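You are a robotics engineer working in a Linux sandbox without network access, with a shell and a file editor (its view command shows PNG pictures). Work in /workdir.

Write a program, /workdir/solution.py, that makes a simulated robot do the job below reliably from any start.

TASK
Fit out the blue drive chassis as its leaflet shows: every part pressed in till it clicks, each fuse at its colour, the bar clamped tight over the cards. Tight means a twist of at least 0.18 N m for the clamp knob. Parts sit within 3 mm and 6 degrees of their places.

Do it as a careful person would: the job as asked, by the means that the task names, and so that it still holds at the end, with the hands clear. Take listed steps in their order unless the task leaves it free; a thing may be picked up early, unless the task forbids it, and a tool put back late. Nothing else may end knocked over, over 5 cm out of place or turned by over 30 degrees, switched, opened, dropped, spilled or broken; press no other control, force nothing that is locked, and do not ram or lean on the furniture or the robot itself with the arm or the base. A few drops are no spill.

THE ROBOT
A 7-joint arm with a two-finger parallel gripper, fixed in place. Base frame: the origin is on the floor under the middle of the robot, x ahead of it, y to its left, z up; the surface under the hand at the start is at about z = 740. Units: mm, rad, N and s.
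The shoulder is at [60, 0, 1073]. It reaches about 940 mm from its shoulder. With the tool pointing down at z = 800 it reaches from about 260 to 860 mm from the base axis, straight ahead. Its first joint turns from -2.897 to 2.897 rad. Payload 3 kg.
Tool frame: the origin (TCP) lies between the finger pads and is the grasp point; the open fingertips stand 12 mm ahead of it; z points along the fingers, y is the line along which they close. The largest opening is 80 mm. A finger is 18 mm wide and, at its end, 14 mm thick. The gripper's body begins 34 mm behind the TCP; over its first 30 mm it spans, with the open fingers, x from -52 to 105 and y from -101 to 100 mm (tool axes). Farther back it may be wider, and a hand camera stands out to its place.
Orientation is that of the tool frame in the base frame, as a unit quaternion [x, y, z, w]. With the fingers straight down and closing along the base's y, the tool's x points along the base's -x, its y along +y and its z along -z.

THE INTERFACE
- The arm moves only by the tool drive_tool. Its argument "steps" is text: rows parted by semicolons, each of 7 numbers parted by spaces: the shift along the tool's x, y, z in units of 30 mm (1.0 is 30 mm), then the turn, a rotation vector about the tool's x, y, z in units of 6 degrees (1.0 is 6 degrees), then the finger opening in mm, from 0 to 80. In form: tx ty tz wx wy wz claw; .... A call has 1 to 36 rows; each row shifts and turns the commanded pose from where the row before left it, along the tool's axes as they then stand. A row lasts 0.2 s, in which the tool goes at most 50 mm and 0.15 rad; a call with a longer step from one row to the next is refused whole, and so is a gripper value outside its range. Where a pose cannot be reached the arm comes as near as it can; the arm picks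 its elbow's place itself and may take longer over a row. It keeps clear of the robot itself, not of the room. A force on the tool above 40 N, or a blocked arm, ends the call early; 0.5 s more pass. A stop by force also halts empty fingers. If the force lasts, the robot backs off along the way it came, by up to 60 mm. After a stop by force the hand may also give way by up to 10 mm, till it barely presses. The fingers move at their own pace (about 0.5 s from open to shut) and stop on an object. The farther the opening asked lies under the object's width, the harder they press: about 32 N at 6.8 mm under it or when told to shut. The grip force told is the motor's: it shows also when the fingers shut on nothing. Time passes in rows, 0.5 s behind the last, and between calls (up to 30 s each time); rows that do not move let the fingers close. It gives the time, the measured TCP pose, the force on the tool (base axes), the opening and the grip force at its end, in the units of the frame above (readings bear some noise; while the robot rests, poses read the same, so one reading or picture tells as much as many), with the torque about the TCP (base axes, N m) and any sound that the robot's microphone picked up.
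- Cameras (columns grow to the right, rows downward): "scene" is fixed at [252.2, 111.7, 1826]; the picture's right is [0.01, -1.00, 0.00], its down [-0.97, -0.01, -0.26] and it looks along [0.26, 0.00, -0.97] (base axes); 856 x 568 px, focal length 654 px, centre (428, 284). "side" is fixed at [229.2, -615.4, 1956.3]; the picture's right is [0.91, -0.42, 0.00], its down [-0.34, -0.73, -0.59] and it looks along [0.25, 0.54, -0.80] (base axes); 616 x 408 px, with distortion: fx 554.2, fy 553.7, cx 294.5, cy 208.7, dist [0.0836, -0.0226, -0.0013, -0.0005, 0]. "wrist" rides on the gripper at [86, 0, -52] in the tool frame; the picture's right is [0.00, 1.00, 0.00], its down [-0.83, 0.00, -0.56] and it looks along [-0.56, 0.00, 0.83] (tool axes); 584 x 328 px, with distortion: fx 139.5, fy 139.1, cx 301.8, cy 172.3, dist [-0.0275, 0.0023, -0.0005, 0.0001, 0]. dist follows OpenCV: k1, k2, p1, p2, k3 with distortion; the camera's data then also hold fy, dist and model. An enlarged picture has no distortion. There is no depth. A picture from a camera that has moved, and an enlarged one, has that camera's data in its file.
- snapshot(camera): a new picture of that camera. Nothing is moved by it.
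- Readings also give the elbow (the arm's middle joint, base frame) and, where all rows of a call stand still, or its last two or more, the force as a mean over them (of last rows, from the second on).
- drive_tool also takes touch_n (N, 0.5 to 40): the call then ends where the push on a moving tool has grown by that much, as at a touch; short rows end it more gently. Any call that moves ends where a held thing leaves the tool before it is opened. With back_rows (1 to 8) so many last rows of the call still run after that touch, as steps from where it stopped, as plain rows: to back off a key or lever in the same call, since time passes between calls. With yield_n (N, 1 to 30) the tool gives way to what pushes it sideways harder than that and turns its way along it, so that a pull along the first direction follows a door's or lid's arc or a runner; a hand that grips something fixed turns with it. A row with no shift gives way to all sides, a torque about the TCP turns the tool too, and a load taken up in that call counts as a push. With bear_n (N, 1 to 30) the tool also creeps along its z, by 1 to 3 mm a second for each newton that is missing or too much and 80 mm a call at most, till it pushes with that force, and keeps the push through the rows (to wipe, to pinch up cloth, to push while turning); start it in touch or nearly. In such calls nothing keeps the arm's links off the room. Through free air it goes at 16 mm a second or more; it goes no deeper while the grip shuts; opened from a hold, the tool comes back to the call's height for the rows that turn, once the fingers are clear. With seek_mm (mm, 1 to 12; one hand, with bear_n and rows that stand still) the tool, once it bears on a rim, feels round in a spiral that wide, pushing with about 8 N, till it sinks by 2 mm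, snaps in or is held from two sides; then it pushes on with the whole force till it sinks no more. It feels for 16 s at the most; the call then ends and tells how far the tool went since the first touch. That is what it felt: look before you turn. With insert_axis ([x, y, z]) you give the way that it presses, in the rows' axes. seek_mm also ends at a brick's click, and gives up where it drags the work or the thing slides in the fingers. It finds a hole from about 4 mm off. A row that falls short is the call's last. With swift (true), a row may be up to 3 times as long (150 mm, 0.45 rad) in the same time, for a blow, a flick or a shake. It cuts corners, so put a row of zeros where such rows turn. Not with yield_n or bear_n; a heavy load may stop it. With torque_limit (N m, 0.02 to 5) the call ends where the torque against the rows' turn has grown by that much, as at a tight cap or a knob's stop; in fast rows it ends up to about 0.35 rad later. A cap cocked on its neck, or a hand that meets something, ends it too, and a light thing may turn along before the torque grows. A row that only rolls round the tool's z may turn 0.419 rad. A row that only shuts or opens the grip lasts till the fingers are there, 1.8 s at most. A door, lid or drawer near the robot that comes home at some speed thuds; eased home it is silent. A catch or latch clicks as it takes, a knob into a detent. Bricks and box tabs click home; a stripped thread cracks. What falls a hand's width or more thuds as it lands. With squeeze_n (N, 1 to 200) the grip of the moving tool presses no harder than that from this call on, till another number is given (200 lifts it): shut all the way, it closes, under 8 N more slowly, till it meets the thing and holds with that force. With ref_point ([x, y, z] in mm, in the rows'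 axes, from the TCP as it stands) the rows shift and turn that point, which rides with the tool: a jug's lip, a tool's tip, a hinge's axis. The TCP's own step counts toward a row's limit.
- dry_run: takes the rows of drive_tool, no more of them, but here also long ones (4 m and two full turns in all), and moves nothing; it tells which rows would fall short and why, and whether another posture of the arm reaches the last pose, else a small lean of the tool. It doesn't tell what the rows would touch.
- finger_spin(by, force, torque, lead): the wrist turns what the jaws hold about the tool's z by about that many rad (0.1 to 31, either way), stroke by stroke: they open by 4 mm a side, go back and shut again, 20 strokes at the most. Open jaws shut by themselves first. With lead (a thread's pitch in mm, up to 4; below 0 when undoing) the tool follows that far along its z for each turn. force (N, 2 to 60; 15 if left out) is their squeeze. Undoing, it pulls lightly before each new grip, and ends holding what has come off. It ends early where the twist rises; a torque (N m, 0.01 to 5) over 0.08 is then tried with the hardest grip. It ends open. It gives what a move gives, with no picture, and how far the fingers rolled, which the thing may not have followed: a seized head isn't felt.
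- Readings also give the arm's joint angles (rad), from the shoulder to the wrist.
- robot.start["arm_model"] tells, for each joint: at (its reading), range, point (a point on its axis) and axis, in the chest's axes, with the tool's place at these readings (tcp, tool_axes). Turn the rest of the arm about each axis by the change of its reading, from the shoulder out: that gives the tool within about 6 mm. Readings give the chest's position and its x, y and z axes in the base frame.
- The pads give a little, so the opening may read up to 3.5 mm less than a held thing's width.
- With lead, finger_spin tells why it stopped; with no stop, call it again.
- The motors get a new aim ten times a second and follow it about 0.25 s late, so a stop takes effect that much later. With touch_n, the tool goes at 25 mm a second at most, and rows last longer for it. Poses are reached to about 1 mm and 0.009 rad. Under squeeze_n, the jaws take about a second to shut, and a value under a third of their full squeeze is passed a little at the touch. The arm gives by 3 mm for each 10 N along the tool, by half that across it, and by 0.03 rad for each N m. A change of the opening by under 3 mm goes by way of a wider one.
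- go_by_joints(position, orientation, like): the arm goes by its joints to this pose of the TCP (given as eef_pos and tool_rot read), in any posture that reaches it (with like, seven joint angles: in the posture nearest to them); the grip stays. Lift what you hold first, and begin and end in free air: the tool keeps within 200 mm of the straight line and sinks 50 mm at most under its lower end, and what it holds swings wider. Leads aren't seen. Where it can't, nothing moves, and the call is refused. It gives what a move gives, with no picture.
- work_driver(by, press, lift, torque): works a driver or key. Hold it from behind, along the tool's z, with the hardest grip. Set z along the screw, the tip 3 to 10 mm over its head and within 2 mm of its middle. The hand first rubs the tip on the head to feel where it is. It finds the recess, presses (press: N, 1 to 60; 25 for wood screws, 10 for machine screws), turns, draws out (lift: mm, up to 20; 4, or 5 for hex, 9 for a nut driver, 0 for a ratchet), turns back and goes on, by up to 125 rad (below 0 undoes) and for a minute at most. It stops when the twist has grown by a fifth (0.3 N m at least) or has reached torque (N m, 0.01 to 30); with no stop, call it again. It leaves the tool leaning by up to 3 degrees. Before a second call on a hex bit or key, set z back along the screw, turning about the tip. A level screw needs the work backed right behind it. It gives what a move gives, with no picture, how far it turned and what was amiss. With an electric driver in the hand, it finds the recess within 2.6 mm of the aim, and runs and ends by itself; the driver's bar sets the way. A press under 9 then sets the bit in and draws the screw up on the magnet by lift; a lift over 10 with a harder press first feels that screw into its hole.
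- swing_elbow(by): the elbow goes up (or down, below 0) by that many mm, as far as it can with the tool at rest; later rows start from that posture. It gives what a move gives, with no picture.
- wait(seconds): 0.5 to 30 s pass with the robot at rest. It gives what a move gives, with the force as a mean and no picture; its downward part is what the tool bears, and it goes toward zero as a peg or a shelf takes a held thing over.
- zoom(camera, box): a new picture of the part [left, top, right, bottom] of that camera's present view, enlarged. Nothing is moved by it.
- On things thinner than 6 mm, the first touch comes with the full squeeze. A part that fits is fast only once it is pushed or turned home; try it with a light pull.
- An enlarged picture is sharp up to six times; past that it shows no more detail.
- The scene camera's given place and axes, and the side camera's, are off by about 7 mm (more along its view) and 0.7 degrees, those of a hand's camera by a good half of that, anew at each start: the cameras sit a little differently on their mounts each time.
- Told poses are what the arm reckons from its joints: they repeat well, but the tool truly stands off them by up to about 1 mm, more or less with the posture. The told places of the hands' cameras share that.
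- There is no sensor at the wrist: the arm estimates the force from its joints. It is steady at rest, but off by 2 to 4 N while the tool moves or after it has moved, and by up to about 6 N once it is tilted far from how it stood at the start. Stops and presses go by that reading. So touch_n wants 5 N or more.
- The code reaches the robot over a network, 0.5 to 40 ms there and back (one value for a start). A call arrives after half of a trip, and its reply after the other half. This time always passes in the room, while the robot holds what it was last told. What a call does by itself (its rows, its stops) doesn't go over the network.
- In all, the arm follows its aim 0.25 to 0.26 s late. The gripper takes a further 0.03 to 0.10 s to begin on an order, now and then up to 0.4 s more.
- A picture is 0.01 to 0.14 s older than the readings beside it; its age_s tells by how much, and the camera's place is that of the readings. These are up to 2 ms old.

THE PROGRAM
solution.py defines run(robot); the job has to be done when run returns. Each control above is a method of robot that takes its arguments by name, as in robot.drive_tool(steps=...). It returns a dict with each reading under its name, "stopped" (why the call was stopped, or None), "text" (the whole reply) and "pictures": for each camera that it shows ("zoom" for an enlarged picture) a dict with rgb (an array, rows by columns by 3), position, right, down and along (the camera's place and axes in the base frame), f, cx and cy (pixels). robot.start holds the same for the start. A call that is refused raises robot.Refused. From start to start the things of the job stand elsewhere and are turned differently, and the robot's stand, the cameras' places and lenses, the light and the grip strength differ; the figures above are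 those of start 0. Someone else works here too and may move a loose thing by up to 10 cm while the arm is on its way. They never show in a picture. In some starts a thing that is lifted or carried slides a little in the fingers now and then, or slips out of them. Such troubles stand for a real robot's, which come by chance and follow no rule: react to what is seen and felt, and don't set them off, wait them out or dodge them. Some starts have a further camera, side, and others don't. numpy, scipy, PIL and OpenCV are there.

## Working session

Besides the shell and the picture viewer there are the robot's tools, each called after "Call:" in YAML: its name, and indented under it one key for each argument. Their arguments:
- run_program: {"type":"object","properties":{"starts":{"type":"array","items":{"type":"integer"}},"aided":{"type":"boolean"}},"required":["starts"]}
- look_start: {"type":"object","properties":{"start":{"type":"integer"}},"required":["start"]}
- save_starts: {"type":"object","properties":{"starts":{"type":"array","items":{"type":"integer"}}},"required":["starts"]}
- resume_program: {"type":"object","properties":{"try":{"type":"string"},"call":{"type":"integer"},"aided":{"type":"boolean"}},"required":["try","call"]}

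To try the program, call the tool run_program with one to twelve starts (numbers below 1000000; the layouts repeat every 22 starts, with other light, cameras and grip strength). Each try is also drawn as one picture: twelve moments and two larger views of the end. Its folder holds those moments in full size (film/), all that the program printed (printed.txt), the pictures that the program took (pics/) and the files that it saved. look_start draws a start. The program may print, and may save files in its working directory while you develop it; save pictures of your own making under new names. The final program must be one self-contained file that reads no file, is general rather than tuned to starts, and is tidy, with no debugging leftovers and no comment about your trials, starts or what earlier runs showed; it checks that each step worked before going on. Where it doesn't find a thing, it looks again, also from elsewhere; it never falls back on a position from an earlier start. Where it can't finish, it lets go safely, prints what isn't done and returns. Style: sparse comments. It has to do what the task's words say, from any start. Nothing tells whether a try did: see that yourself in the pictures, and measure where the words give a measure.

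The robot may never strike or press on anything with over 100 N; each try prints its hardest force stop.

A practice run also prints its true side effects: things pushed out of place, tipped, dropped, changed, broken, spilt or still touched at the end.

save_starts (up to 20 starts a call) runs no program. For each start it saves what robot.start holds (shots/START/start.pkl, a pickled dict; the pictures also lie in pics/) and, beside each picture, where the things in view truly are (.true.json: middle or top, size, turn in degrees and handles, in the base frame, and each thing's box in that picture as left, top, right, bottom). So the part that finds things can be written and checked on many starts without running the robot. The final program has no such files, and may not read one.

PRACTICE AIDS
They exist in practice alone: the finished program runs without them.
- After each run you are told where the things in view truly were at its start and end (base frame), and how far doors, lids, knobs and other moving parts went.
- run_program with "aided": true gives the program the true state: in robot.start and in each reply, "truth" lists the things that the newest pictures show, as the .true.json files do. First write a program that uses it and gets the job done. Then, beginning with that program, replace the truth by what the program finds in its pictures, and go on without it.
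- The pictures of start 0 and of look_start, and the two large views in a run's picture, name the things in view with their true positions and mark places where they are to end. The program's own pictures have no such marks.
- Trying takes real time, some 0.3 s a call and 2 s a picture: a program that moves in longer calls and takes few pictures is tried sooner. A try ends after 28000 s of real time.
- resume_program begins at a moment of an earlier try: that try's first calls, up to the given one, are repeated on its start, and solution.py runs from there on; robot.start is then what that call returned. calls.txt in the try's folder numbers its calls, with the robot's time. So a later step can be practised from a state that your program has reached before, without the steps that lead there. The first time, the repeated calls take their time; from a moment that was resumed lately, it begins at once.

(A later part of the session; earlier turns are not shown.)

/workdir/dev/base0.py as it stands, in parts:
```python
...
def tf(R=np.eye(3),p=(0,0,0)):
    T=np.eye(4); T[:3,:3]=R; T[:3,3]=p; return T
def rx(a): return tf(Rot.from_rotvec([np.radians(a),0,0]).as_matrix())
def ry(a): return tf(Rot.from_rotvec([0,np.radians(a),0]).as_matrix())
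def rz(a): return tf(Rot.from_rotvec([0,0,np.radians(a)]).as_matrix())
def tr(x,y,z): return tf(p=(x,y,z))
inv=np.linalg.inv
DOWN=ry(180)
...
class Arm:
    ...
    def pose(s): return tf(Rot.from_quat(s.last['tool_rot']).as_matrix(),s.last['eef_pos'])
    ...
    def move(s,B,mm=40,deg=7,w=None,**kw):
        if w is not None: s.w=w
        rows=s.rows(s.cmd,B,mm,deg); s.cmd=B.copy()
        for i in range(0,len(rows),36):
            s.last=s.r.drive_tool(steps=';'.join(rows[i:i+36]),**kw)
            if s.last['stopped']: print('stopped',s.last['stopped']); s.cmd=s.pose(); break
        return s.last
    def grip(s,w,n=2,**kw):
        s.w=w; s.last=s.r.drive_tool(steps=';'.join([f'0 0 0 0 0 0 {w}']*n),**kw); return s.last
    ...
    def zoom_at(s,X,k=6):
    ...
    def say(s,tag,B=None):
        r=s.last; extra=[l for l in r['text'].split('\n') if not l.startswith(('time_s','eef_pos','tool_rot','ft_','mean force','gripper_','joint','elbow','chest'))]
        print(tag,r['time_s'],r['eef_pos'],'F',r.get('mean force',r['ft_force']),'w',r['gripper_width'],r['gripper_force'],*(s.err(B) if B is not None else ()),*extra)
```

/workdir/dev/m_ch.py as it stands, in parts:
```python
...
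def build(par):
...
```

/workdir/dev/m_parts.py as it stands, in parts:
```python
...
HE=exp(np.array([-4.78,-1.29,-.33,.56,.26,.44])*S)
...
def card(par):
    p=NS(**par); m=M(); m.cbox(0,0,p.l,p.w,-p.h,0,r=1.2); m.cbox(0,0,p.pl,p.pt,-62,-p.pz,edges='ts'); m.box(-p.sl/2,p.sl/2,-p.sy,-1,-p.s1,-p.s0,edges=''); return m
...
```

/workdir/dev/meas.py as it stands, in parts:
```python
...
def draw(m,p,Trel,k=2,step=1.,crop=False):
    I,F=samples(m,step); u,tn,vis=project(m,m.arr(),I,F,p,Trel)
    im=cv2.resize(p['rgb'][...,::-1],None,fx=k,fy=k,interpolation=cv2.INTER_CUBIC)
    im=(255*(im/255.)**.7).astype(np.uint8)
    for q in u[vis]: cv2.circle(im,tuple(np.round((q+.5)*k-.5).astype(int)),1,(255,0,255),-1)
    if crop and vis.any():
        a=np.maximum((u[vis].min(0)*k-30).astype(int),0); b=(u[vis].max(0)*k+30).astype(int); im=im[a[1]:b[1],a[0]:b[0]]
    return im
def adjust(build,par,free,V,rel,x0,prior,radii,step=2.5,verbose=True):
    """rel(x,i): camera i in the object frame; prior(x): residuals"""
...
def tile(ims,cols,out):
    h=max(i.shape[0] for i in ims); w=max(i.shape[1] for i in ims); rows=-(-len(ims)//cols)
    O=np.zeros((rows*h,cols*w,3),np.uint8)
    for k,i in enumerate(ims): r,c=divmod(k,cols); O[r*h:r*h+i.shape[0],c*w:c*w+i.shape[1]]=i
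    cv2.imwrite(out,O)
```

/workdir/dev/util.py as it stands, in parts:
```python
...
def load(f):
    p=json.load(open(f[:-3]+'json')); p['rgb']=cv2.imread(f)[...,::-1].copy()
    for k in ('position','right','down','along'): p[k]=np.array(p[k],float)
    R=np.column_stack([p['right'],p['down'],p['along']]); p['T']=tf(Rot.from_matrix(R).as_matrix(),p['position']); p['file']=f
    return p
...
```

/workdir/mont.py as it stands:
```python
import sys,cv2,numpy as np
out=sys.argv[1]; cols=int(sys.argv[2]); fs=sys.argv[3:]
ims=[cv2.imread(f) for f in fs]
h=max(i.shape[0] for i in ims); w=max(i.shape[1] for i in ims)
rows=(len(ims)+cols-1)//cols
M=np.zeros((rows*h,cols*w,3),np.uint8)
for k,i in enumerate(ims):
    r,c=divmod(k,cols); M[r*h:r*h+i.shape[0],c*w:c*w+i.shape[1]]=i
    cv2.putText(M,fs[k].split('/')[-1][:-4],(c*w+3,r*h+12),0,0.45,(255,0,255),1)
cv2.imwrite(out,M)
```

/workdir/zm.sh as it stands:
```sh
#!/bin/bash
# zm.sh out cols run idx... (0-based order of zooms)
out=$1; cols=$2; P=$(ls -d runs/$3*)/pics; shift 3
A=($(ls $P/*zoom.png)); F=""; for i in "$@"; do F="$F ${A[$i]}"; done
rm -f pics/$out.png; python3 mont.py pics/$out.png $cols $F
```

Call:
run_program:
  starts: [0]
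  aided: true

```text
start 0: the program ran to its end; ended at 49 s after 52 calls; force stops 0; side effects: none; picture: runs/007_start0/film.png
truly, at the start (base frame, mm): retaining bar middle [558.0, 133.0, 756.0], turned -96.0 degrees; main card middle [719.0, 391.0, 788.0], turned -114.0 degrees; axis card middle [743.0, 443.0, 788.0], turned -114.0 degrees; axis card middle [694.0, 333.0, 788.0], turned -114.0 degrees; axis card middle [730.0, 416.0, 788.0], turned -114.0 degrees; axis card middle [706.0, 361.0, 788.0], turned -114.0 degrees; yellow fuse middle [610.0, -140.0, 763.0], turned -90.0 degrees; green fuse middle [674.0, -254.0, 744.0], turned 109.0 degrees; orange fuse middle [610.0, -94.0, 763.0], turned -90.0 degrees; relay middle [439.0, 80.0, 758.0], turned 102.0 degrees; relay middle [826.0, -104.0, 754.0], turned 121.0 degrees; terminal block middle [845.0, -181.0, 754.0], turned 106.0 degrees; terminal block middle [502.0, 16.0, 754.0], turned 109.0 degrees; terminal block middle [485.0, -82.0, 754.0], turned 175.0 degrees; terminal block middle [527.0, -48.0, 754.0], turned 180.0 degrees; clamp knob middle [533.0, 450.0, 748.0], turned -83.0 degrees
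truly, at the end (base frame, mm): retaining bar middle [558.0, 133.0, 756.0], turned -96.0 degrees; main card middle [719.0, 391.0, 788.0], turned -114.0 degrees; axis card middle [743.0, 443.0, 788.0], turned -114.0 degrees; axis card middle [694.0, 333.0, 788.0], turned -114.0 degrees; axis card middle [730.0, 416.0, 788.0], turned -114.0 degrees; axis card middle [706.0, 361.0, 788.0], turned -114.0 degrees; yellow fuse middle [610.0, -140.0, 763.0], turned -90.0 degrees; green fuse middle [674.0, -254.0, 744.0], turned 109.0 degrees; orange fuse middle [610.0, -94.0, 763.0], turned -90.0 degrees; relay middle [439.0, 80.0, 758.0], turned 102.0 degrees; relay middle [826.0, -104.0, 754.0], turned 121.0 degrees; terminal block middle [845.0, -181.0, 754.0], turned 106.0 degrees; terminal block middle [502.0, 16.0, 754.0], turned 109.0 degrees; terminal block middle [485.0, -82.0, 754.0], turned 175.0 degrees; terminal block middle [527.0, -48.0, 754.0], turned 180.0 degrees; clamp knob middle [533.0, 450.0, 748.0], turned -83.0 degrees
far [ 0.32 -0.63  0.  ] [-0.15  0.33 -0.16]
mount [ 87.41  -0.22 -52.9 ]
 dn [ 0.02 -1.11  0.  ] [-0.14  0.21 -0.05]
 dn [ 0.07 -0.9   0.9 ] [-0.14  0.21 -0.05]
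 dn [ 0.22 -0.66  0.7 ] [-0.14  0.21 -0.05]
 dn+corr [0.02 0.22 0.3 ] [-0.14  0.21 -0.05]
 dn+corr [0.02 0.22 1.2 ] [-0.14  0.21 -0.05]
 dn+corr [-0.03  0.    0.2 ] [-0.14  0.21 -0.05]
 dn+corr [-0.22 -0.04  0.4 ] [-0.14  0.21 -0.05]
 corr [0.   0.32 0.7 ] [-0.14  0.21 -0.05]
 corr [ 0.14 -1.19  0.8 ] [-0.14  0.21 -0.05]
 corr [0.1  0.34 0.7 ] [-0.14  0.21 -0.05]
 wait [0.02 0.22 0.7 ] [-0.14  0.21 -0.05]
far [0.45 0.02 1.1 ] [-0.23 -0.01  0.12]
mount [ 87.33  -0.38 -52.92]
 dn [ 0.2  -0.41  0.3 ] [-0.11 -0.01  0.12]
 dn [ 0.32 -0.6   0.3 ] [-0.11 -0.01  0.12]
 dn [ 0.31 -0.5   0.2 ] [-0.11 -0.01  0.01]
 dn+corr [ 0.34 -0.7   0.6 ] [-0.11 -0.01  0.01]
 dn+corr [0.16 0.69 0.4 ] [-0.11 -0.01  0.12]
 dn+corr [-0.79 -0.54  0.5 ] [-0.11 -0.01  0.01]
 dn+corr [0.2 0.4 0. ] [-0.11 -0.12  0.01]
 corr [0.32 0.21 0.3 ] [-0.11 -0.01  0.12]
 corr [0.32 0.21 0.2 ] [-0.11 -0.01  0.01]
 corr [-0.46 -0.8   0.5 ] [-0.11 -0.01  0.01]
 wait [-0.46 -0.8   0.4 ] [-0.11 -0.01  0.01]
far [-0.59 -0.79  1.  ] [ 0.34 -0.04  0.18]
mount [ 87.15  -0.69 -52.86]
 dn [-0.37 -0.74  0.5 ] [-0.    0.   -0.07]
 dn [-0.18 -0.79  0.5 ] [ 0.11 -0.01 -0.07]
 dn [-0.27 -0.76  0.  ] [-0.01 -0.11 -0.07]
 dn+corr [-0.2   0.35  0.3 ] [-0.01 -0.11 -0.07]
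 dn+corr [0.87 0.08 0.3 ] [-0.    0.   -0.07]
 dn+corr [-0.73 -0.55  0.8 ] [ 0.11 -0.01 -0.18]
 dn+corr [-0.2   0.35  0.2 ] [-0.    0.   -0.18]
 corr [0.24 0.04 0.2 ] [-0.01 -0.11 -0.18]
 corr [ 0.31 -0.09  0.5 ] [-0.    0.   -0.07]
 corr [ 0.31 -0.09  0.5 ] [-0.    0.   -0.07]
 wait [ 0.21 -0.06  0.5 ] [-0.    0.   -0.07]
far [ 0.65 -0.66  0.6 ] [-0.11 -0.12  0.02]
mount [ 87.01  -0.58 -52.88]
 dn [ 0.64 -0.46  0.5 ] [-0.11 -0.12  0.02]
 dn [ 0.15 -0.67  0.8 ] [-0.11 -0.12  0.02]
 dn [ 0.25 -0.57  0.3 ] [-0.11 -0.12  0.02]
 dn+corr [ 0.14 -0.07  0.6 ] [-0.11 -0.12  0.02]
 dn+corr [ 0.24 -0.37  0.2 ] [-0.11 -0.12  0.02]
 dn+corr [0.13 0.53 0.5 ] [-0.11 -0.12  0.02]
 dn+corr [ 0.24 -0.47  0.5 ] [-0.11 -0.12  0.02]
 corr [-0.67  0.72  0.7 ] [-0.11 -0.12  0.02]
 corr [ 0.05 -0.57  0.8 ] [-0.11 -0.12  0.02]
 corr [0.13 0.63 0.5 ] [-0.11 -0.12  0.02]
 wait [0.13 0.53 0.5 ] [-0.11 -0.12  0.02]
```

```bash
cd /workdir; cat >> dev/base0.py <<'EOF'
    def fine(s,B,tol=.35,n=7):
        s.move(B)
        for k in range(n):
            e=B[:3,3]-s.pose()[:3,3]
            if np.hypot(*e[:2])<tol and abs(e[2])<.8: break
            s.move(tr(*(e*.6))@s.cmd)
    def push(s,d,**kw): return s.move(s.cmd@tr(0,0,d),**kw)
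EOF
cat dev/base0.py > solution.py; cat >> solution.py <<'EOF'
def run(robot):
    a=Arm(robot)
    np.set_printoptions(precision=2,suppress=True)
    CH=tr(707.5,124.6,738.75)
    def at(x,y,z): return CH@tr(x,y,z)@DOWN
    def pick(x,y,z,yaw,w,depth,hi=900,roll=0):
        B=tr(x,y,z)@rz(yaw)@rx(roll)@tr(0,0,12-depth)@DOWN
        a.move(tr(0,0,hi-a.cmd[2,3])@a.cmd); a.move(tr(0,0,hi-B[2,3])@B,w=w)
        a.fine(B@tr(0,0,-depth-3)); a.push(depth+3,touch_n=8); a.say('down',B)
        a.grip(0); a.say('grip',B); a.zoom_at((a.pose()@[0,0,15,1])[:3],4)
        a.push(-30,mm=10); a.say('up'); a.move(tr(0,0,hi-a.cmd[2,3])@a.cmd); a.zoom_at((a.pose()@[0,0,25,1])[:3],3)
    def press(n,step=1):
        for k in range(n):
            a.move(a.cmd@tr(0,0,step)); a.say(' p')
            if 'click' in a.last['text'] or a.last['stopped']: break
    def put(x,y,ztop,depth,up,go,n,w):
        B=at(x,y,ztop+12-depth)
        a.move(tr(0,0,a.cmd[2,3]-B[2,3])@B); a.fine(B@tr(0,0,-up)); a.say('over',B); a.zoom_at((a.pose()@[0,0,30,1])[:3],4)
        a.push(go,touch_n=8); a.say('touch',B); press(n); a.say('end',B); a.zoom_at((a.pose()@[0,0,20,1])[:3],4)
        a.move(a.pose()); a.grip(w); a.push(-30,mm=10); a.say('left')
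    pick(718.22,389.15,830.53,-23.8,15.5,15,930,2)
    put(40.1,64,102.8,15,50,47,16,18)
    pick(609.12,-140.12,779.24,0,25,12,880)
    put(-56.5,125.1,46,12,13,11,14,15)
    pick(438.38,79.7,776.1,11.8,45,14,880)
    put(-56.5,33.1,50.5,14,13,11,14,33)
    pick(500.8,15.29,768.5,18.9,30,12,880)
    put(-56.5,-75,43.5,12,12,10,14,20)
    pick(525.6,-48.75,768.5,-90,30,5,880)
    put(-56.5,-102,43.5,5,12,6.5,0,20)
    a.grip(0); B=at(-56.5,-102,43.5+12); a.fine(B@tr(0,0,-12)); a.push(10,touch_n=8); a.say('top',B); press(14); a.say('end',B); a.push(-30)
    pick(556.8,132.76,760.41,84.25,35,10,900)
    B=at(40.3,0,110.8+2)@rz(-90)
    a.move(tr(0,0,a.cmd[2,3]-B[2,3])@B); a.fine(B@tr(0,0,-24)); a.say('over',B)
    for s in (-1,1): a.zoom_at((CH@[40,s*112,125,1])[:3],6)
    a.push(27,touch_n=8); a.say('touch',B); a.move(a.pose()); a.grip(35); a.push(-40)
    pick(551.54,294.3,757.6,23.2,45,11,920)
    B=at(40.3,112.2,110.8+17+1)
    a.move(tr(0,0,a.cmd[2,3]-B[2,3])@B); a.fine(B@tr(0,0,-18)); a.say('over',B); a.zoom_at((a.pose()@[0,0,20,1])[:3],5)
    a.push(20,touch_n=6); a.say('touch',B); a.zoom_at((a.pose()@[0,0,20,1])[:3],5)
    for k in range(3):
        a.last=robot.finger_spin(by=25,force=15,torque=.3,lead=1); a.say('spin',B); print(a.last['ft_torque'])
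        a.zoom_at((a.pose()@[0,0,20,1])[:3],5)
EOF
```

```text
(no output)
```

Call:
run_program:
  starts: [0]
  aided: true

```text
start 0: the program ran to its end; ended at 358 s after 246 calls; force stops 0; side effects: none; picture: runs/008_start0/film.png
truly, at the start (base frame, mm): retaining bar middle [558.0, 133.0, 756.0], turned -96.0 degrees; main card middle [719.0, 391.0, 788.0], turned -114.0 degrees; axis card middle [743.0, 443.0, 788.0], turned -114.0 degrees; axis card middle [694.0, 333.0, 788.0], turned -114.0 degrees; axis card middle [730.0, 416.0, 788.0], turned -114.0 degrees; axis card middle [706.0, 361.0, 788.0], turned -114.0 degrees; yellow fuse middle [610.0, -140.0, 763.0], turned -90.0 degrees; green fuse middle [674.0, -254.0, 744.0], turned 109.0 degrees; orange fuse middle [610.0, -94.0, 763.0], turned -90.0 degrees; relay middle [439.0, 80.0, 758.0], turned 102.0 degrees; relay middle [826.0, -104.0, 754.0], turned 121.0 degrees; terminal block middle [845.0, -181.0, 754.0], turned 106.0 degrees; terminal block middle [502.0, 16.0, 754.0], turned 109.0 degrees; terminal block middle [485.0, -82.0, 754.0], turned 175.0 degrees; terminal block middle [527.0, -48.0, 754.0], turned 180.0 degrees; clamp knob middle [533.0, 450.0, 748.0], turned -83.0 degrees
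truly, at the end (base frame, mm): retaining bar middle [750.0, 125.0, 844.0], turned -90.0 degrees; main card middle [749.0, 165.0, 812.0], turned -94.0 degrees; axis card middle [743.0, 443.0, 788.0], turned -114.0 degrees; axis card middle [694.0, 333.0, 788.0], turned -114.0 degrees; axis card middle [730.0, 416.0, 788.0], turned -114.0 degrees; axis card middle [706.0, 361.0, 788.0], turned -114.0 degrees; yellow fuse middle [653.0, 250.0, 769.0], turned -90.0 degrees; green fuse middle [674.0, -254.0, 744.0], turned 109.0 degrees; orange fuse middle [610.0, -94.0, 763.0], turned -90.0 degrees; relay middle [438.0, 79.0, 758.0], turned 102.0 degrees; relay middle [826.0, -104.0, 754.0], turned 121.0 degrees; terminal block middle [845.0, -181.0, 754.0], turned 106.0 degrees; terminal block middle [652.0, 50.0, 768.0], turned 90.0 degrees; terminal block middle [485.0, -82.0, 754.0], turned 175.0 degrees; terminal block middle [652.0, 23.0, 768.0], turned -90.0 degrees; clamp knob middle [533.0, 450.0, 748.0], turned -83.0 degrees
1.2, 23.4, 794.3] F [-3.6, -0.3, 16.4] w 0.0 25.2
 p 151.2 [651.6, 23.6, 794.4] F [-4.9, -0.2, 18.0] w 0.0 24.8
 p 151.9 [651.7, 23.5, 794.4] F [-5.9, -0.3, 21.3] w 0.0 25.0
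 p 152.6 [651.8, 23.5, 794.4] F [-6.8, 0.0, 22.7] w 0.0 24.8
 p 153.3 [651.8, 23.6, 794.4] F [-8.0, -0.1, 25.2] w 0.0 24.5
end 153.3 [651.8, 23.6, 794.4] F [-8.0, -0.1, 25.2] w 0.0 24.5 [-0.8   1.   -0.15] [ 0.   -0.34  0.23]
down 167.1 [556.2, 132.7, 761.8] F [2.6, -0.2, 1.8] w 35.1 0.0 [0.12 0.59 0.61] [ 0.08 -0.09 -0.07]
grip 169.0 [556.6, 133.4, 762.0] F [2.0, -0.28, 2.05] w 19.4 32.0 [-0.62  0.26  0.41] [ 0.08 -0.09 -0.07]
up 170.1 [556.6, 133.3, 791.4] F [1.9, -0.7, -3.0] w 19.4 31.7
over 174.2 [747.8, 124.5, 875.2] F [1.2, 0.8, -2.3] w 19.4 32.1 [  0.1    0.   -23.65] [-0.    0.16 -0.16]
stopped stopped in row 1: the force on the tool changed by as much as was asked; the commanded pose now lies on the row's line, as far along as the tool got
touch 175.8 [748.5, 124.3, 860.4] F [1.3, -0.2, -0.3] w 19.4 31.8 [ 0.3  -0.7  -8.85] [ 0.24 -0.41 -0.32] stopped in row 1: the force on the tool changed by as much as was asked; the commanded pose now lies on the row's line, as far along as the tool got
down 188.1 [551.7, 294.2, 758.3] F [0.8, 0.1, 1.1] w 44.4 0.1 [-0.11 -0.15  0.3 ] [0.27 0.41 0.24]
grip 189.2 [551.2, 294.3, 758.3] F [1.51, 0.62, 0.34] w 27.8 32.2 [0.31 0.13 0.3 ] [0.24 0.52 0.24]
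up 190.3 [551.1, 294.6, 789.2] F [0.8, -1.0, -1.0] w 27.8 31.5
over 197.5 [747.7, 237.0, 886.2] F [0.5, -0.3, 0.6] w 27.8 32.0 [  0.1    0.2  -18.65] [0.46 0.23 0.23]
stopped stopped in row 1: the force on the tool changed by as much as was asked; the commanded pose now lies on the row's line, as far along as the tool got
touch 199.0 [748.2, 237.3, 871.2] F [2.9, -0.2, 2.1] w 27.5 31.9 [-0.4   0.5  -3.65] [0.46 0.23 0.23] stopped in row 1: the force on the tool changed by as much as was asked; the commanded pose now lies on the row's line, as far along as the tool got
spin 260.8 [750.2, 237.0, 869.1] F [2.21, 0.86, 1.53] w 43.5 0.1 [-2.4   0.2  -1.55] [ 0.64  0.64 91.13] fingers rolled: 17.279 strokes: 7
[-0.11, 0.26, -0.08]
spin 321.9 [749.9, 237.4, 866.3] F [1.87, -0.32, 0.26] w 41.5 0.1 [-2.1   0.6   1.25] [-0.13  0.51 91.46] fingers rolled: 15.708 strokes: 6
[0.01, 0.28, -0.07]
spin 358.1 [750.2, 237.0, 865.8] F [1.79, 0.09, -0.33] w 41.5 0.0 [-2.4   0.2   1.75] [-0.34  0.92 -4.93] fingers rolled: 5.236 strokes: 4 stopped: the twist at the wrist rose to the torque asked for
[0.08, 0.2, 0.02]
```

```bash
cd /workdir; sed 's/stopped in row 1: the force on the tool changed by as much as was asked; the commanded pose now lies on the row.s line, as far along as the tool got/TOUCH/' runs/008_start0/printed.txt | grep -v '^stopped' | head -112 | cut -c1-150 | awk '!/^ p/ || NR%2==0 || /click/'; ./zm.sh a 3 008 1 2 3 5 6 7 9 13 14 15 21 22 26 27 30
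```

```text
down 11.5 [717.7, 389.2, 827.4] F [0.8, -0.7, 1.8] w 15.9 0.0 [ 0.5  -0.27  0.12] [-0.09  0.09 -0.01]
grip 12.6 [717.7, 389.3, 827.4] F [0.9, -0.24, 1.89] w 11.3 31.9 [ 0.54 -0.18  0.13] [-0.2   0.11 -0.01]
up 13.7 [717.1, 388.8, 857.4] F [2.7, -1.2, -0.8] w 11.3 32.0
over 17.3 [747.7, 188.5, 887.8] F [1.9, 0.4, 1.9] w 11.0 32.0 [ -0.1   -0.1  -49.25] [0.11 0.11 0.11]
touch 18.5 [747.2, 188.6, 880.9] F [0.4, 0.6, 1.6] w 11.0 31.5 [  0.4    0.   -42.35] [0.11 0.23 0.11] TOUCH
 p 19.2 [747.5, 188.7, 881.0] F [-1.8, 0.6, 4.0] w 11.0 31.8
 p 20.6 [747.5, 188.6, 880.8] F [-3.3, 0.0, 8.1] w 11.0 31.9
 p 22.0 [747.2, 188.6, 880.6] F [-3.6, -0.3, 8.9] w 11.0 32.2
 p 23.4 [747.0, 188.9, 880.3] F [-5.5, -0.2, 12.1] w 11.0 31.7
 p 24.8 [746.8, 188.7, 879.9] F [-6.7, 0.2, 15.8] w 11.0 31.8
 p 26.2 [749.7, 188.3, 877.8] F [3.1, 0.1, 12.7] w 11.0 32.3
 p 27.6 [750.3, 188.6, 877.3] F [3.3, -0.3, 13.5] w 11.0 32.1
 p 29.0 [750.8, 188.6, 876.9] F [3.7, -0.9, 16.9] w 11.0 31.6
end 29.7 [751.2, 188.1, 876.7] F [3.2, 0.2, 18.6] w 10.7 31.7 [ -3.6   -0.5  -38.15] [-0.23 -0.34  0.23]
left 32.8 [751.2, 187.0, 907.5] F [2.3, 0.0, -0.8] w 17.7 0.0
down 39.4 [609.2, -140.0, 779.0] F [2.8, -0.4, -1.9] w 24.9 0.0 [-0.08  0.12  0.24] [-0.11 -0.34 -0.11]
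grip 40.5 [609.2, -140.0, 779.1] F [2.82, -0.59, -1.85] w 8.1 32.1 [-0.08  0.12  0.14] [-0.11 -0.34 -0.11]
up 41.6 [609.1, -140.0, 809.6] F [1.9, -0.5, -1.8] w 8.1 31.6
over 47.5 [650.8, 249.7, 797.2] F [2.1, -0.2, 0.7] w 8.1 31.5 [  0.2    0.   -12.45] [-0.11 -0.46 -0.11]
touch 48.5 [651.3, 250.0, 790.0] F [2.2, -0.7, 7.5] w 8.1 31.8 [-0.3   0.3  -5.25] [-0.11 -0.46  0.  ]
 p 49.9 [651.4, 250.0, 789.5] F [2.0, -0.6, 9.1] w 8.1 32.1
 p 51.3 [651.7, 250.0, 787.3] F [2.2, 0.4, 9.6] w 8.1 32.1
 p 52.7 [651.7, 249.9, 785.4] F [1.6, 0.1, 9.8] w 8.1 31.8 heard: snap
 p 54.1 [651.8, 250.0, 784.8] F [0.3, -0.7, 13.3] w 8.1 31.6
 p 55.5 [651.8, 250.0, 784.8] F [-1.6, -1.6, 17.3] w 8.1 32.1
 p 56.9 [651.8, 250.0, 784.8] F [-3.2, -2.3, 21.6] w 8.1 31.9
 p 58.3 [651.9, 250.0, 784.7] F [-5.2, -3.4, 25.5] w 8.1 32.4
end 58.3 [651.9, 250.0, 784.7] F [-5.2, -3.4, 25.5] w 8.1 32.4 [-0.9   0.3   0.05] [-0.11 -0.46  0.  ]
left 61.2 [651.5, 248.7, 814.2] F [2.7, -1.4, -0.5] w 15.1 0.1
down 71.5 [438.8, 79.3, 774.3] F [0.7, -1.6, 0.7] w 45.2 0.0 [-0.33 -0.48 -0.2 ] [ 0.02 -0.23 -0.02]
grip 72.6 [438.8, 79.2, 774.1] F [0.33, -1.64, 2.79] w 27.3 32.0 [-0.31 -0.58  0.  ] [ 0.02 -0.23 -0.02]
up 73.7 [438.5, 79.6, 804.5] F [2.6, 0.9, -0.4] w 27.5 0.0
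over 78.6 [651.0, 157.6, 800.3] F [1.0, -2.2, 0.1] w 0.0 21.7 [  0.    -0.1  -13.05] [-0.   -0.11 -0.23]
touch 79.5 [651.4, 158.0, 789.6] F [0.6, 0.6, 0.0] w 0.0 21.8 [-0.4   0.3  -2.35] [-0.   -0.11 -0.23]
 p 80.2 [651.1, 157.8, 788.4] F [0.1, -0.2, 0.0] w 0.0 22.2
 p 81.6 [651.3, 157.8, 786.5] F [0.8, -0.9, 0.3] w 0.0 22.2
 p 83.0 [651.1, 157.9, 784.6] F [1.3, -1.2, 0.5] w 0.0 22.0
 p 84.4 [651.3, 157.7, 782.4] F [1.4, -0.6, 0.5] w 0.0 23.1
 p 85.8 [651.5, 157.9, 780.2] F [1.9, -1.5, 0.9] w 0.0 21.8
 p 87.2 [651.5, 158.2, 778.4] F [1.5, -1.3, 1.7] w 0.0 22.0
 p 88.6 [651.4, 158.0, 776.2] F [0.9, -1.1, 1.7] w 0.0 22.1
end 89.3 [651.4, 158.1, 775.7] F [0.8, -1.4, 1.1] w 0.0 22.4 [-0.4   0.4  11.55] [-0.11 -0.11 -0.23]
left 92.4 [650.7, 157.8, 806.0] F [2.9, 1.1, -1.5] w 33.1 0.0
down 98.3 [500.8, 15.1, 768.7] F [1.0, -0.1, -0.3] w 29.9 0.0 [ 0.06 -0.18 -0.2 ] [-0.08 -0.24  0.14]
grip 99.4 [500.8, 15.1, 768.7] F [1.19, 0.1, -0.3] w 12.2 32.3 [ 0.06 -0.18 -0.2 ] [-0.08 -0.24  0.14]
up 100.5 [500.5, 15.0, 798.6] F [2.0, -1.7, -1.8] w 12.2 31.7
over 106.2 [651.0, 49.7, 794.3] F [3.3, -2.8, 0.1] w 12.2 32.5 [  0.     0.1  -12.05] [ 0.23 -0.11 -0.11]
touch 107.1 [650.8, 49.9, 784.3] F [3.5, -0.9, 0.8] w 12.2 31.9 [ 0.2   0.3  -2.05] [ 0.11 -0.11 -0.11]
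 p 108.5 [651.1, 49.9, 783.0] F [3.3, -0.8, 3.1] w 12.2 31.9 heard: snap
 p 109.9 [651.1, 49.9, 783.0] F [0.5, -1.1, 8.1] w 12.2 31.8
 p 111.3 [651.1, 49.9, 783.0] F [-1.5, -1.1, 12.6] w 12.2 32.2
 p 112.8 [651.1, 49.9, 783.0] F [-3.3, -1.3, 17.2] w 12.2 32.1
 p 114.2 [651.1, 49.9, 783.0] F [-5.1, -1.6, 21.3] w 12.2 32.1
 p 115.5 [651.1, 49.9, 783.0] F [-7.1, -1.8, 25.5] w 12.2 32.5
 p 117.0 [651.1, 50.0, 783.0] F [-9.3, -1.8, 29.7] w 12.2 32.0
end 117.0 [651.1, 50.0, 783.0] F [-9.3, -1.8, 29.7] w 12.2 32.0 [-0.1   0.4  -0.75] [ 0.11 -0.23 -0.11]
left 119.9 [651.1, 49.8, 812.9] F [2.7, -1.0, -1.5] w 20.0 0.0
down 127.2 [525.7, -48.8, 775.8] F [1.3, -0.6, 1.8] w 30.2 0.0 [-0.05  0.1  -0.3 ] [-0.08 -0.08  0.  ]
grip 128.3 [525.7, -48.8, 775.8] F [1.54, -0.53, 1.95] w 11.9 32.1 [-0.05  0.1  -0.3 ] [-0.08 -0.08  0.  ]
up 129.4 [525.3, -48.8, 805.5] F [1.6, -0.4, 0.3] w 11.9 32.0
over 135.7 [651.3, 22.6, 801.3] F [1.1, 0.0, -1.5] w 11.9 32.0 [ -0.3    0.   -12.05] [ 0.11 -0.23  0.34]
touch 136.5 [651.9, 22.5, 795.5] F [2.9, 0.5, 0.0] w 11.9 32.7 [-0.9  -0.1  -6.25] [ 0.11 -0.34  0.34]
end 136.5 [651.9, 22.5, 795.5] F [2.9, 0.5, 0.0] w 11.9 32.7 [-0.9  -0.1  -6.25] [ 0.11 -0.34  0.34]
left 139.4 [651.0, 22.0, 825.4] F [1.6, -1.3, -0.3] w 20.0 0.0
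top 143.5 [651.0, 23.0, 796.6] F [0.9, -1.6, -0.6] w 0.0 24.8 [ 0.    0.4  -2.35] [ 0.11 -0.23  0.23]
 p 144.9 [651.1, 23.1, 795.3] F [-0.1, -2.0, 1.7] w 0.0 24.7
 p 146.3 [650.7, 23.1, 794.4] F [-1.4, -2.2, 4.7] w 0.0 24.7
 p 147.7 [650.9, 23.1, 794.4] F [-2.9, -2.2, 9.0] w 0.0 25.2
 p 149.1 [651.1, 23.3, 794.3] F [-4.9, -0.5, 13.5] w 0.0 24.9
 p 150.5 [651.2, 23.4, 794.3] F [-3.6, -0.3, 16.4] w 0.0 25.2
 p 151.9 [651.7, 23.5, 794.4] F [-5.9, -0.3, 21.3] w 0.0 25.0
 p 153.3 [651.8, 23.6, 794.4] F [-8.0, -0.1, 25.2] w 0.0 24.5
end 153.3 [651.8, 23.6, 794.4] F [-8.0, -0.1, 25.2] w 0.0 24.5 [-0.8   1.   -0.15] [ 0.   -0.34  0.23]
down 167.1 [556.2, 132.7, 761.8] F [2.6, -0.2, 1.8] w 35.1 0.0 [0.12 0.59 0.61] [ 0.08 -0.09 -0.07]
grip 169.0 [556.6, 133.4, 762.0] F [2.0, -0.28, 2.05] w 19.4 32.0 [-0.62  0.26  0.41] [ 0.08 -0.09 -0.07]
up 170.1 [556.6, 133.3, 791.4] F [1.9, -0.7, -3.0] w 19.4 31.7
```

View /workdir/pics/a.png

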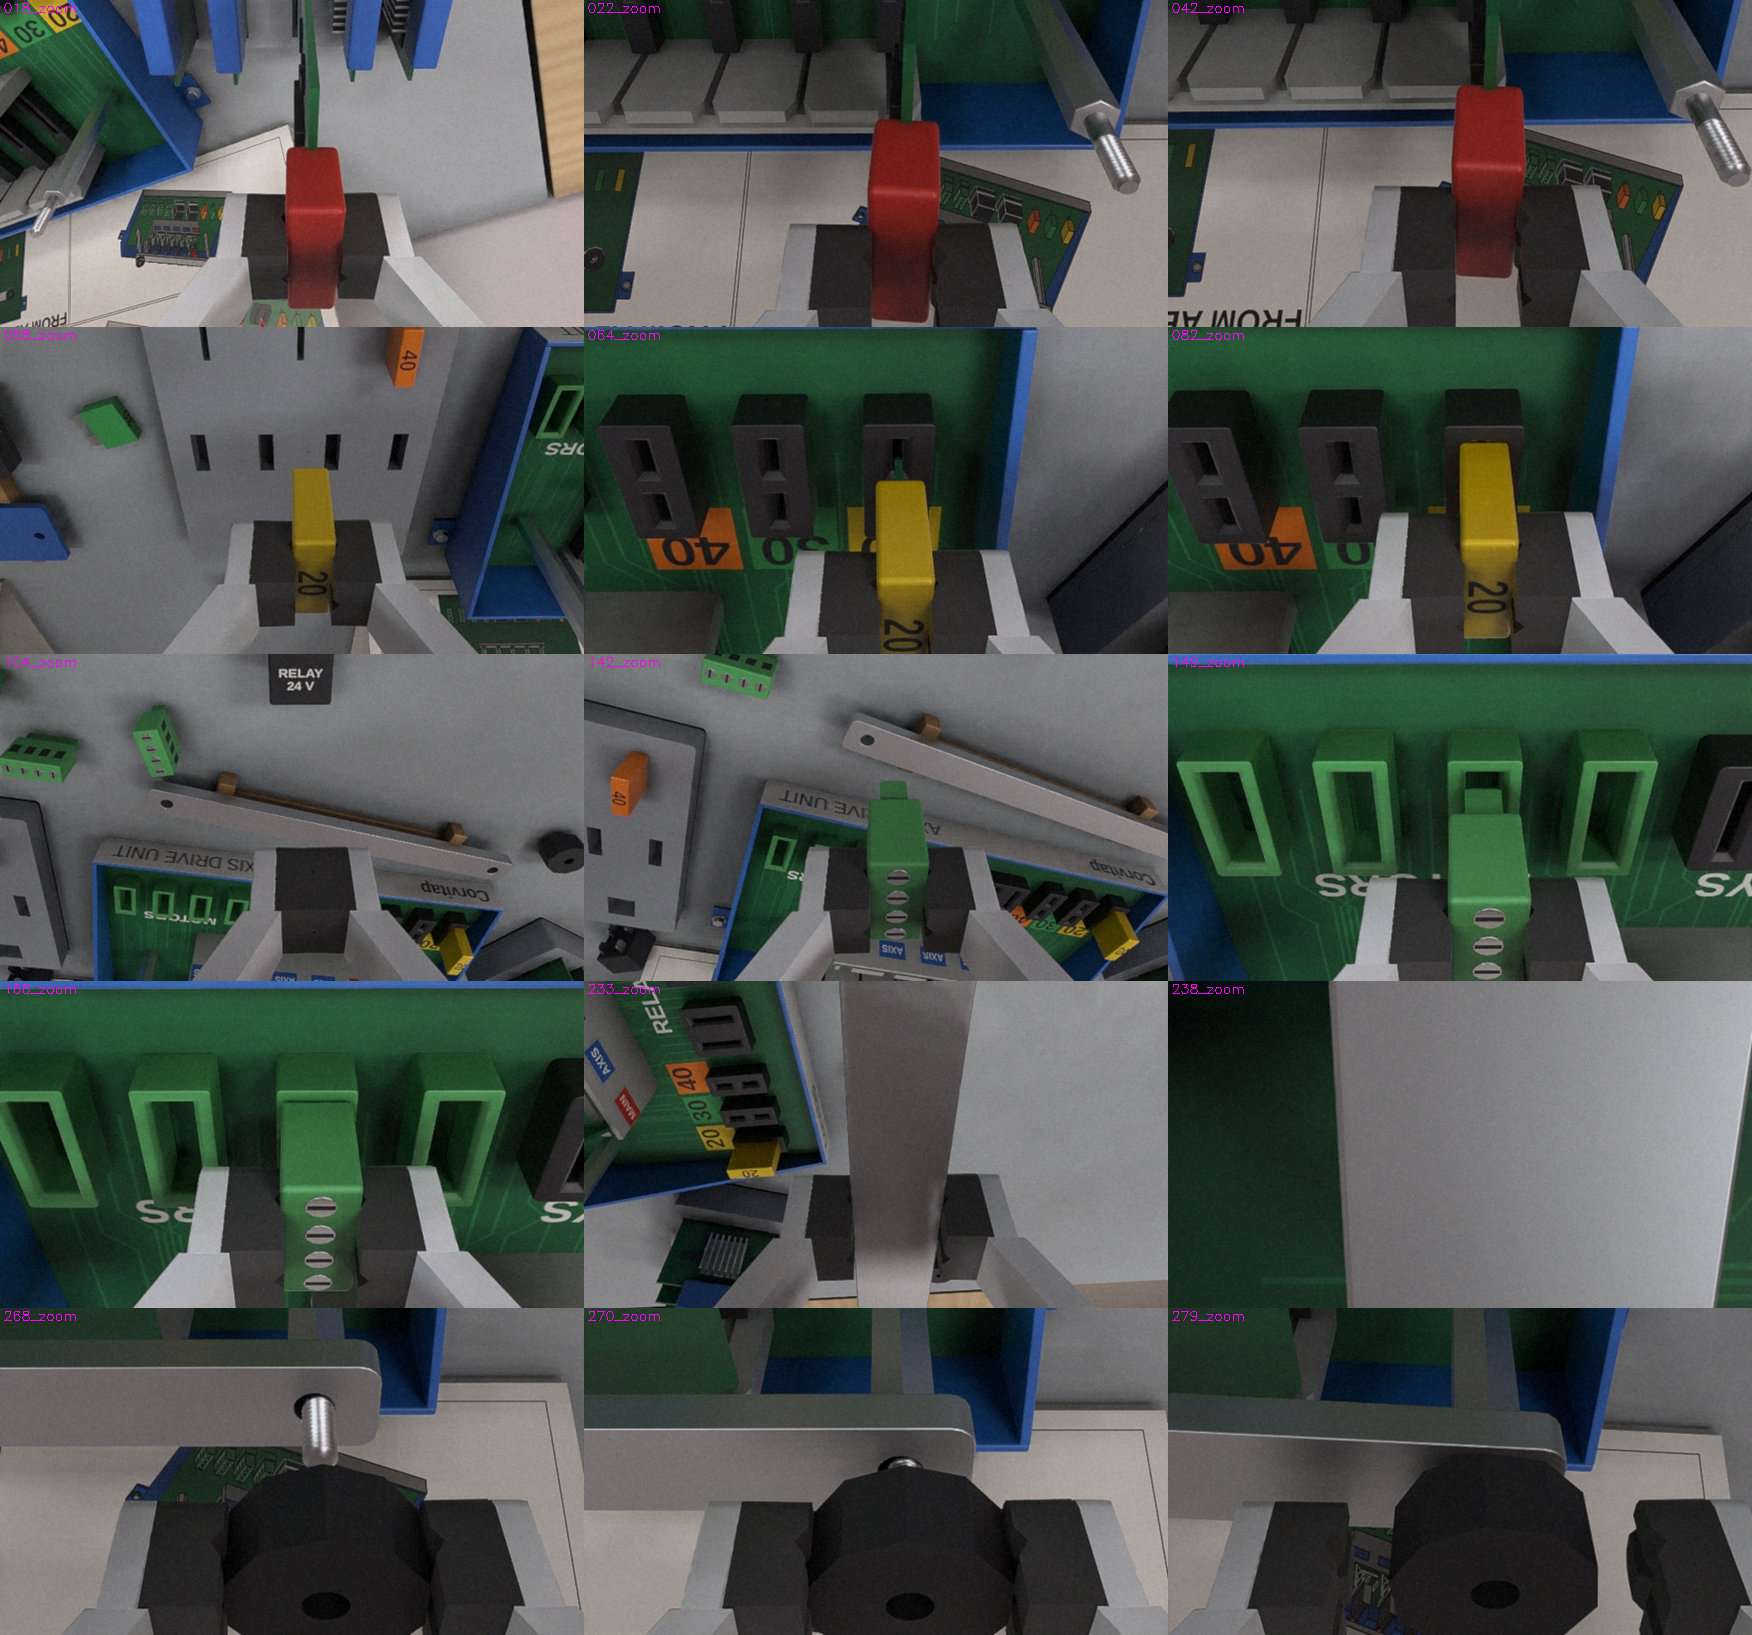

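```bash
cd /workdir
grep -n snap runs/008_start0/printed.txt | cut -c1-120; grep -n -i 'left the\|slip' runs/008_start0/printed.txt | head -3
cd dev; cat > m_hand.py <<'EOF'
import sys; sys.argv=['x','tb']
src=open('m_parts.py').read().split("name=sys.argv[1]")[0]; exec(src)
import m_ch
V=[load(f) for f in sorted(glob.glob('../runs/008_start0/pics/*zoom.png'))]
d=pickle.load(open('../shots/0/start.pkl','rb')); p=d['pictures']['wrist']
MT=inv(tf(Rot.from_quat(d['tool_rot']).as_matrix(),d['eef_pos']))@tf(Rot.from_matrix(np.column_stack([p['right'],p['down'],p['along']])).as_matrix(),p['position'])
par=dict(l=40,w=11.8,h=18.3,pl=76,pt=2.1,pz=16,sl=28,sy=3,s0=24,s1=50)
ims=[]
for i in range(4):
    T0=ry(180)@tr(0,0,3)
    rel=lambda x,k: inv(T0@exp(x*S))@MT@HE
    _,x=adjust(card,par,[],[V[i]],rel,np.zeros(6),lambda x:x/[2,1,2,3,5,2],[2,2,1.5,1,.7,.5],step=1,verbose=False)
    print(i,x); ims.append(draw(card(par),V[i],rel(x,0),k=1.4))
cp=pickle.load(open('ch.pkl','rb'))[0]
for i in (2,3,6,7,14,15,26,27):
    T0=tr(707.5,124.6,738.75)
    rel=lambda x,k: inv(T0@exp(x*S))@V[i]['T']@HE
    _,x=adjust(m_ch.build,cp,[],[V[i]],rel,np.zeros(6),lambda x:x/[2,2,.5,.1,.1,.1],[2,2,1.5,1,.7,.5],step=2,verbose=False)
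    print('ch',i,x)
    if i in(2,26): ims.append(draw(m_ch.build(cp),V[i],rel(x,0),k=1.4))
tile([ims[k] for k in (0,2,4,5)],2,'../pics/a.png')
EOF
python3 m_hand.py
```

```text
35: p 52.7 [651.7, 249.9, 785.4] F [1.6, 0.1, 9.8] w 8.1 31.8 heard: snap
74: p 108.5 [651.1, 49.9, 783.0] F [3.3, -0.8, 3.1] w 12.2 31.9 heard: snap
99: p 145.6 [650.7, 23.1, 794.4] F [-0.8, -2.1, 2.1] w 0.0 24.8 heard: snap
49:stopped stopped in row 2: the held thing left the tool; the commanded pose is now the measured one
0 [ 0.32 -0.39 -0.11 -0.72  0.02 -0.3 ]
1 [ 0.9  -0.34 -0.66  0.29 -1.01  0.19]
2 [-0.27 -0.05 -2.   -0.42 -1.69 -0.61]
3 [-0.82 -0.03 -1.04 -1.   -1.4  -0.02]
ch 2 [-0.44  0.14  0.19 -0.02  0.01  0.04]
ch 3 [-0.42  0.05  0.08 -0.01  0.    0.02]
ch 6 [-0.43  0.12  0.41  0.05  0.05 -0.01]
ch 7 [-0.38  0.18  0.37  0.04  0.06 -0.01]
ch 14 [ 0.04 -0.05  0.27  0.02 -0.01  0.01]
ch 15 [-0.17  0.21  0.01  0.03  0.    0.03]
ch 26 [ 0.51  0.24 -0.02 -0.    0.01  0.  ]
ch 27 [ 1.29  0.23  0.08 -0.01  0.01 -0.  ]
```

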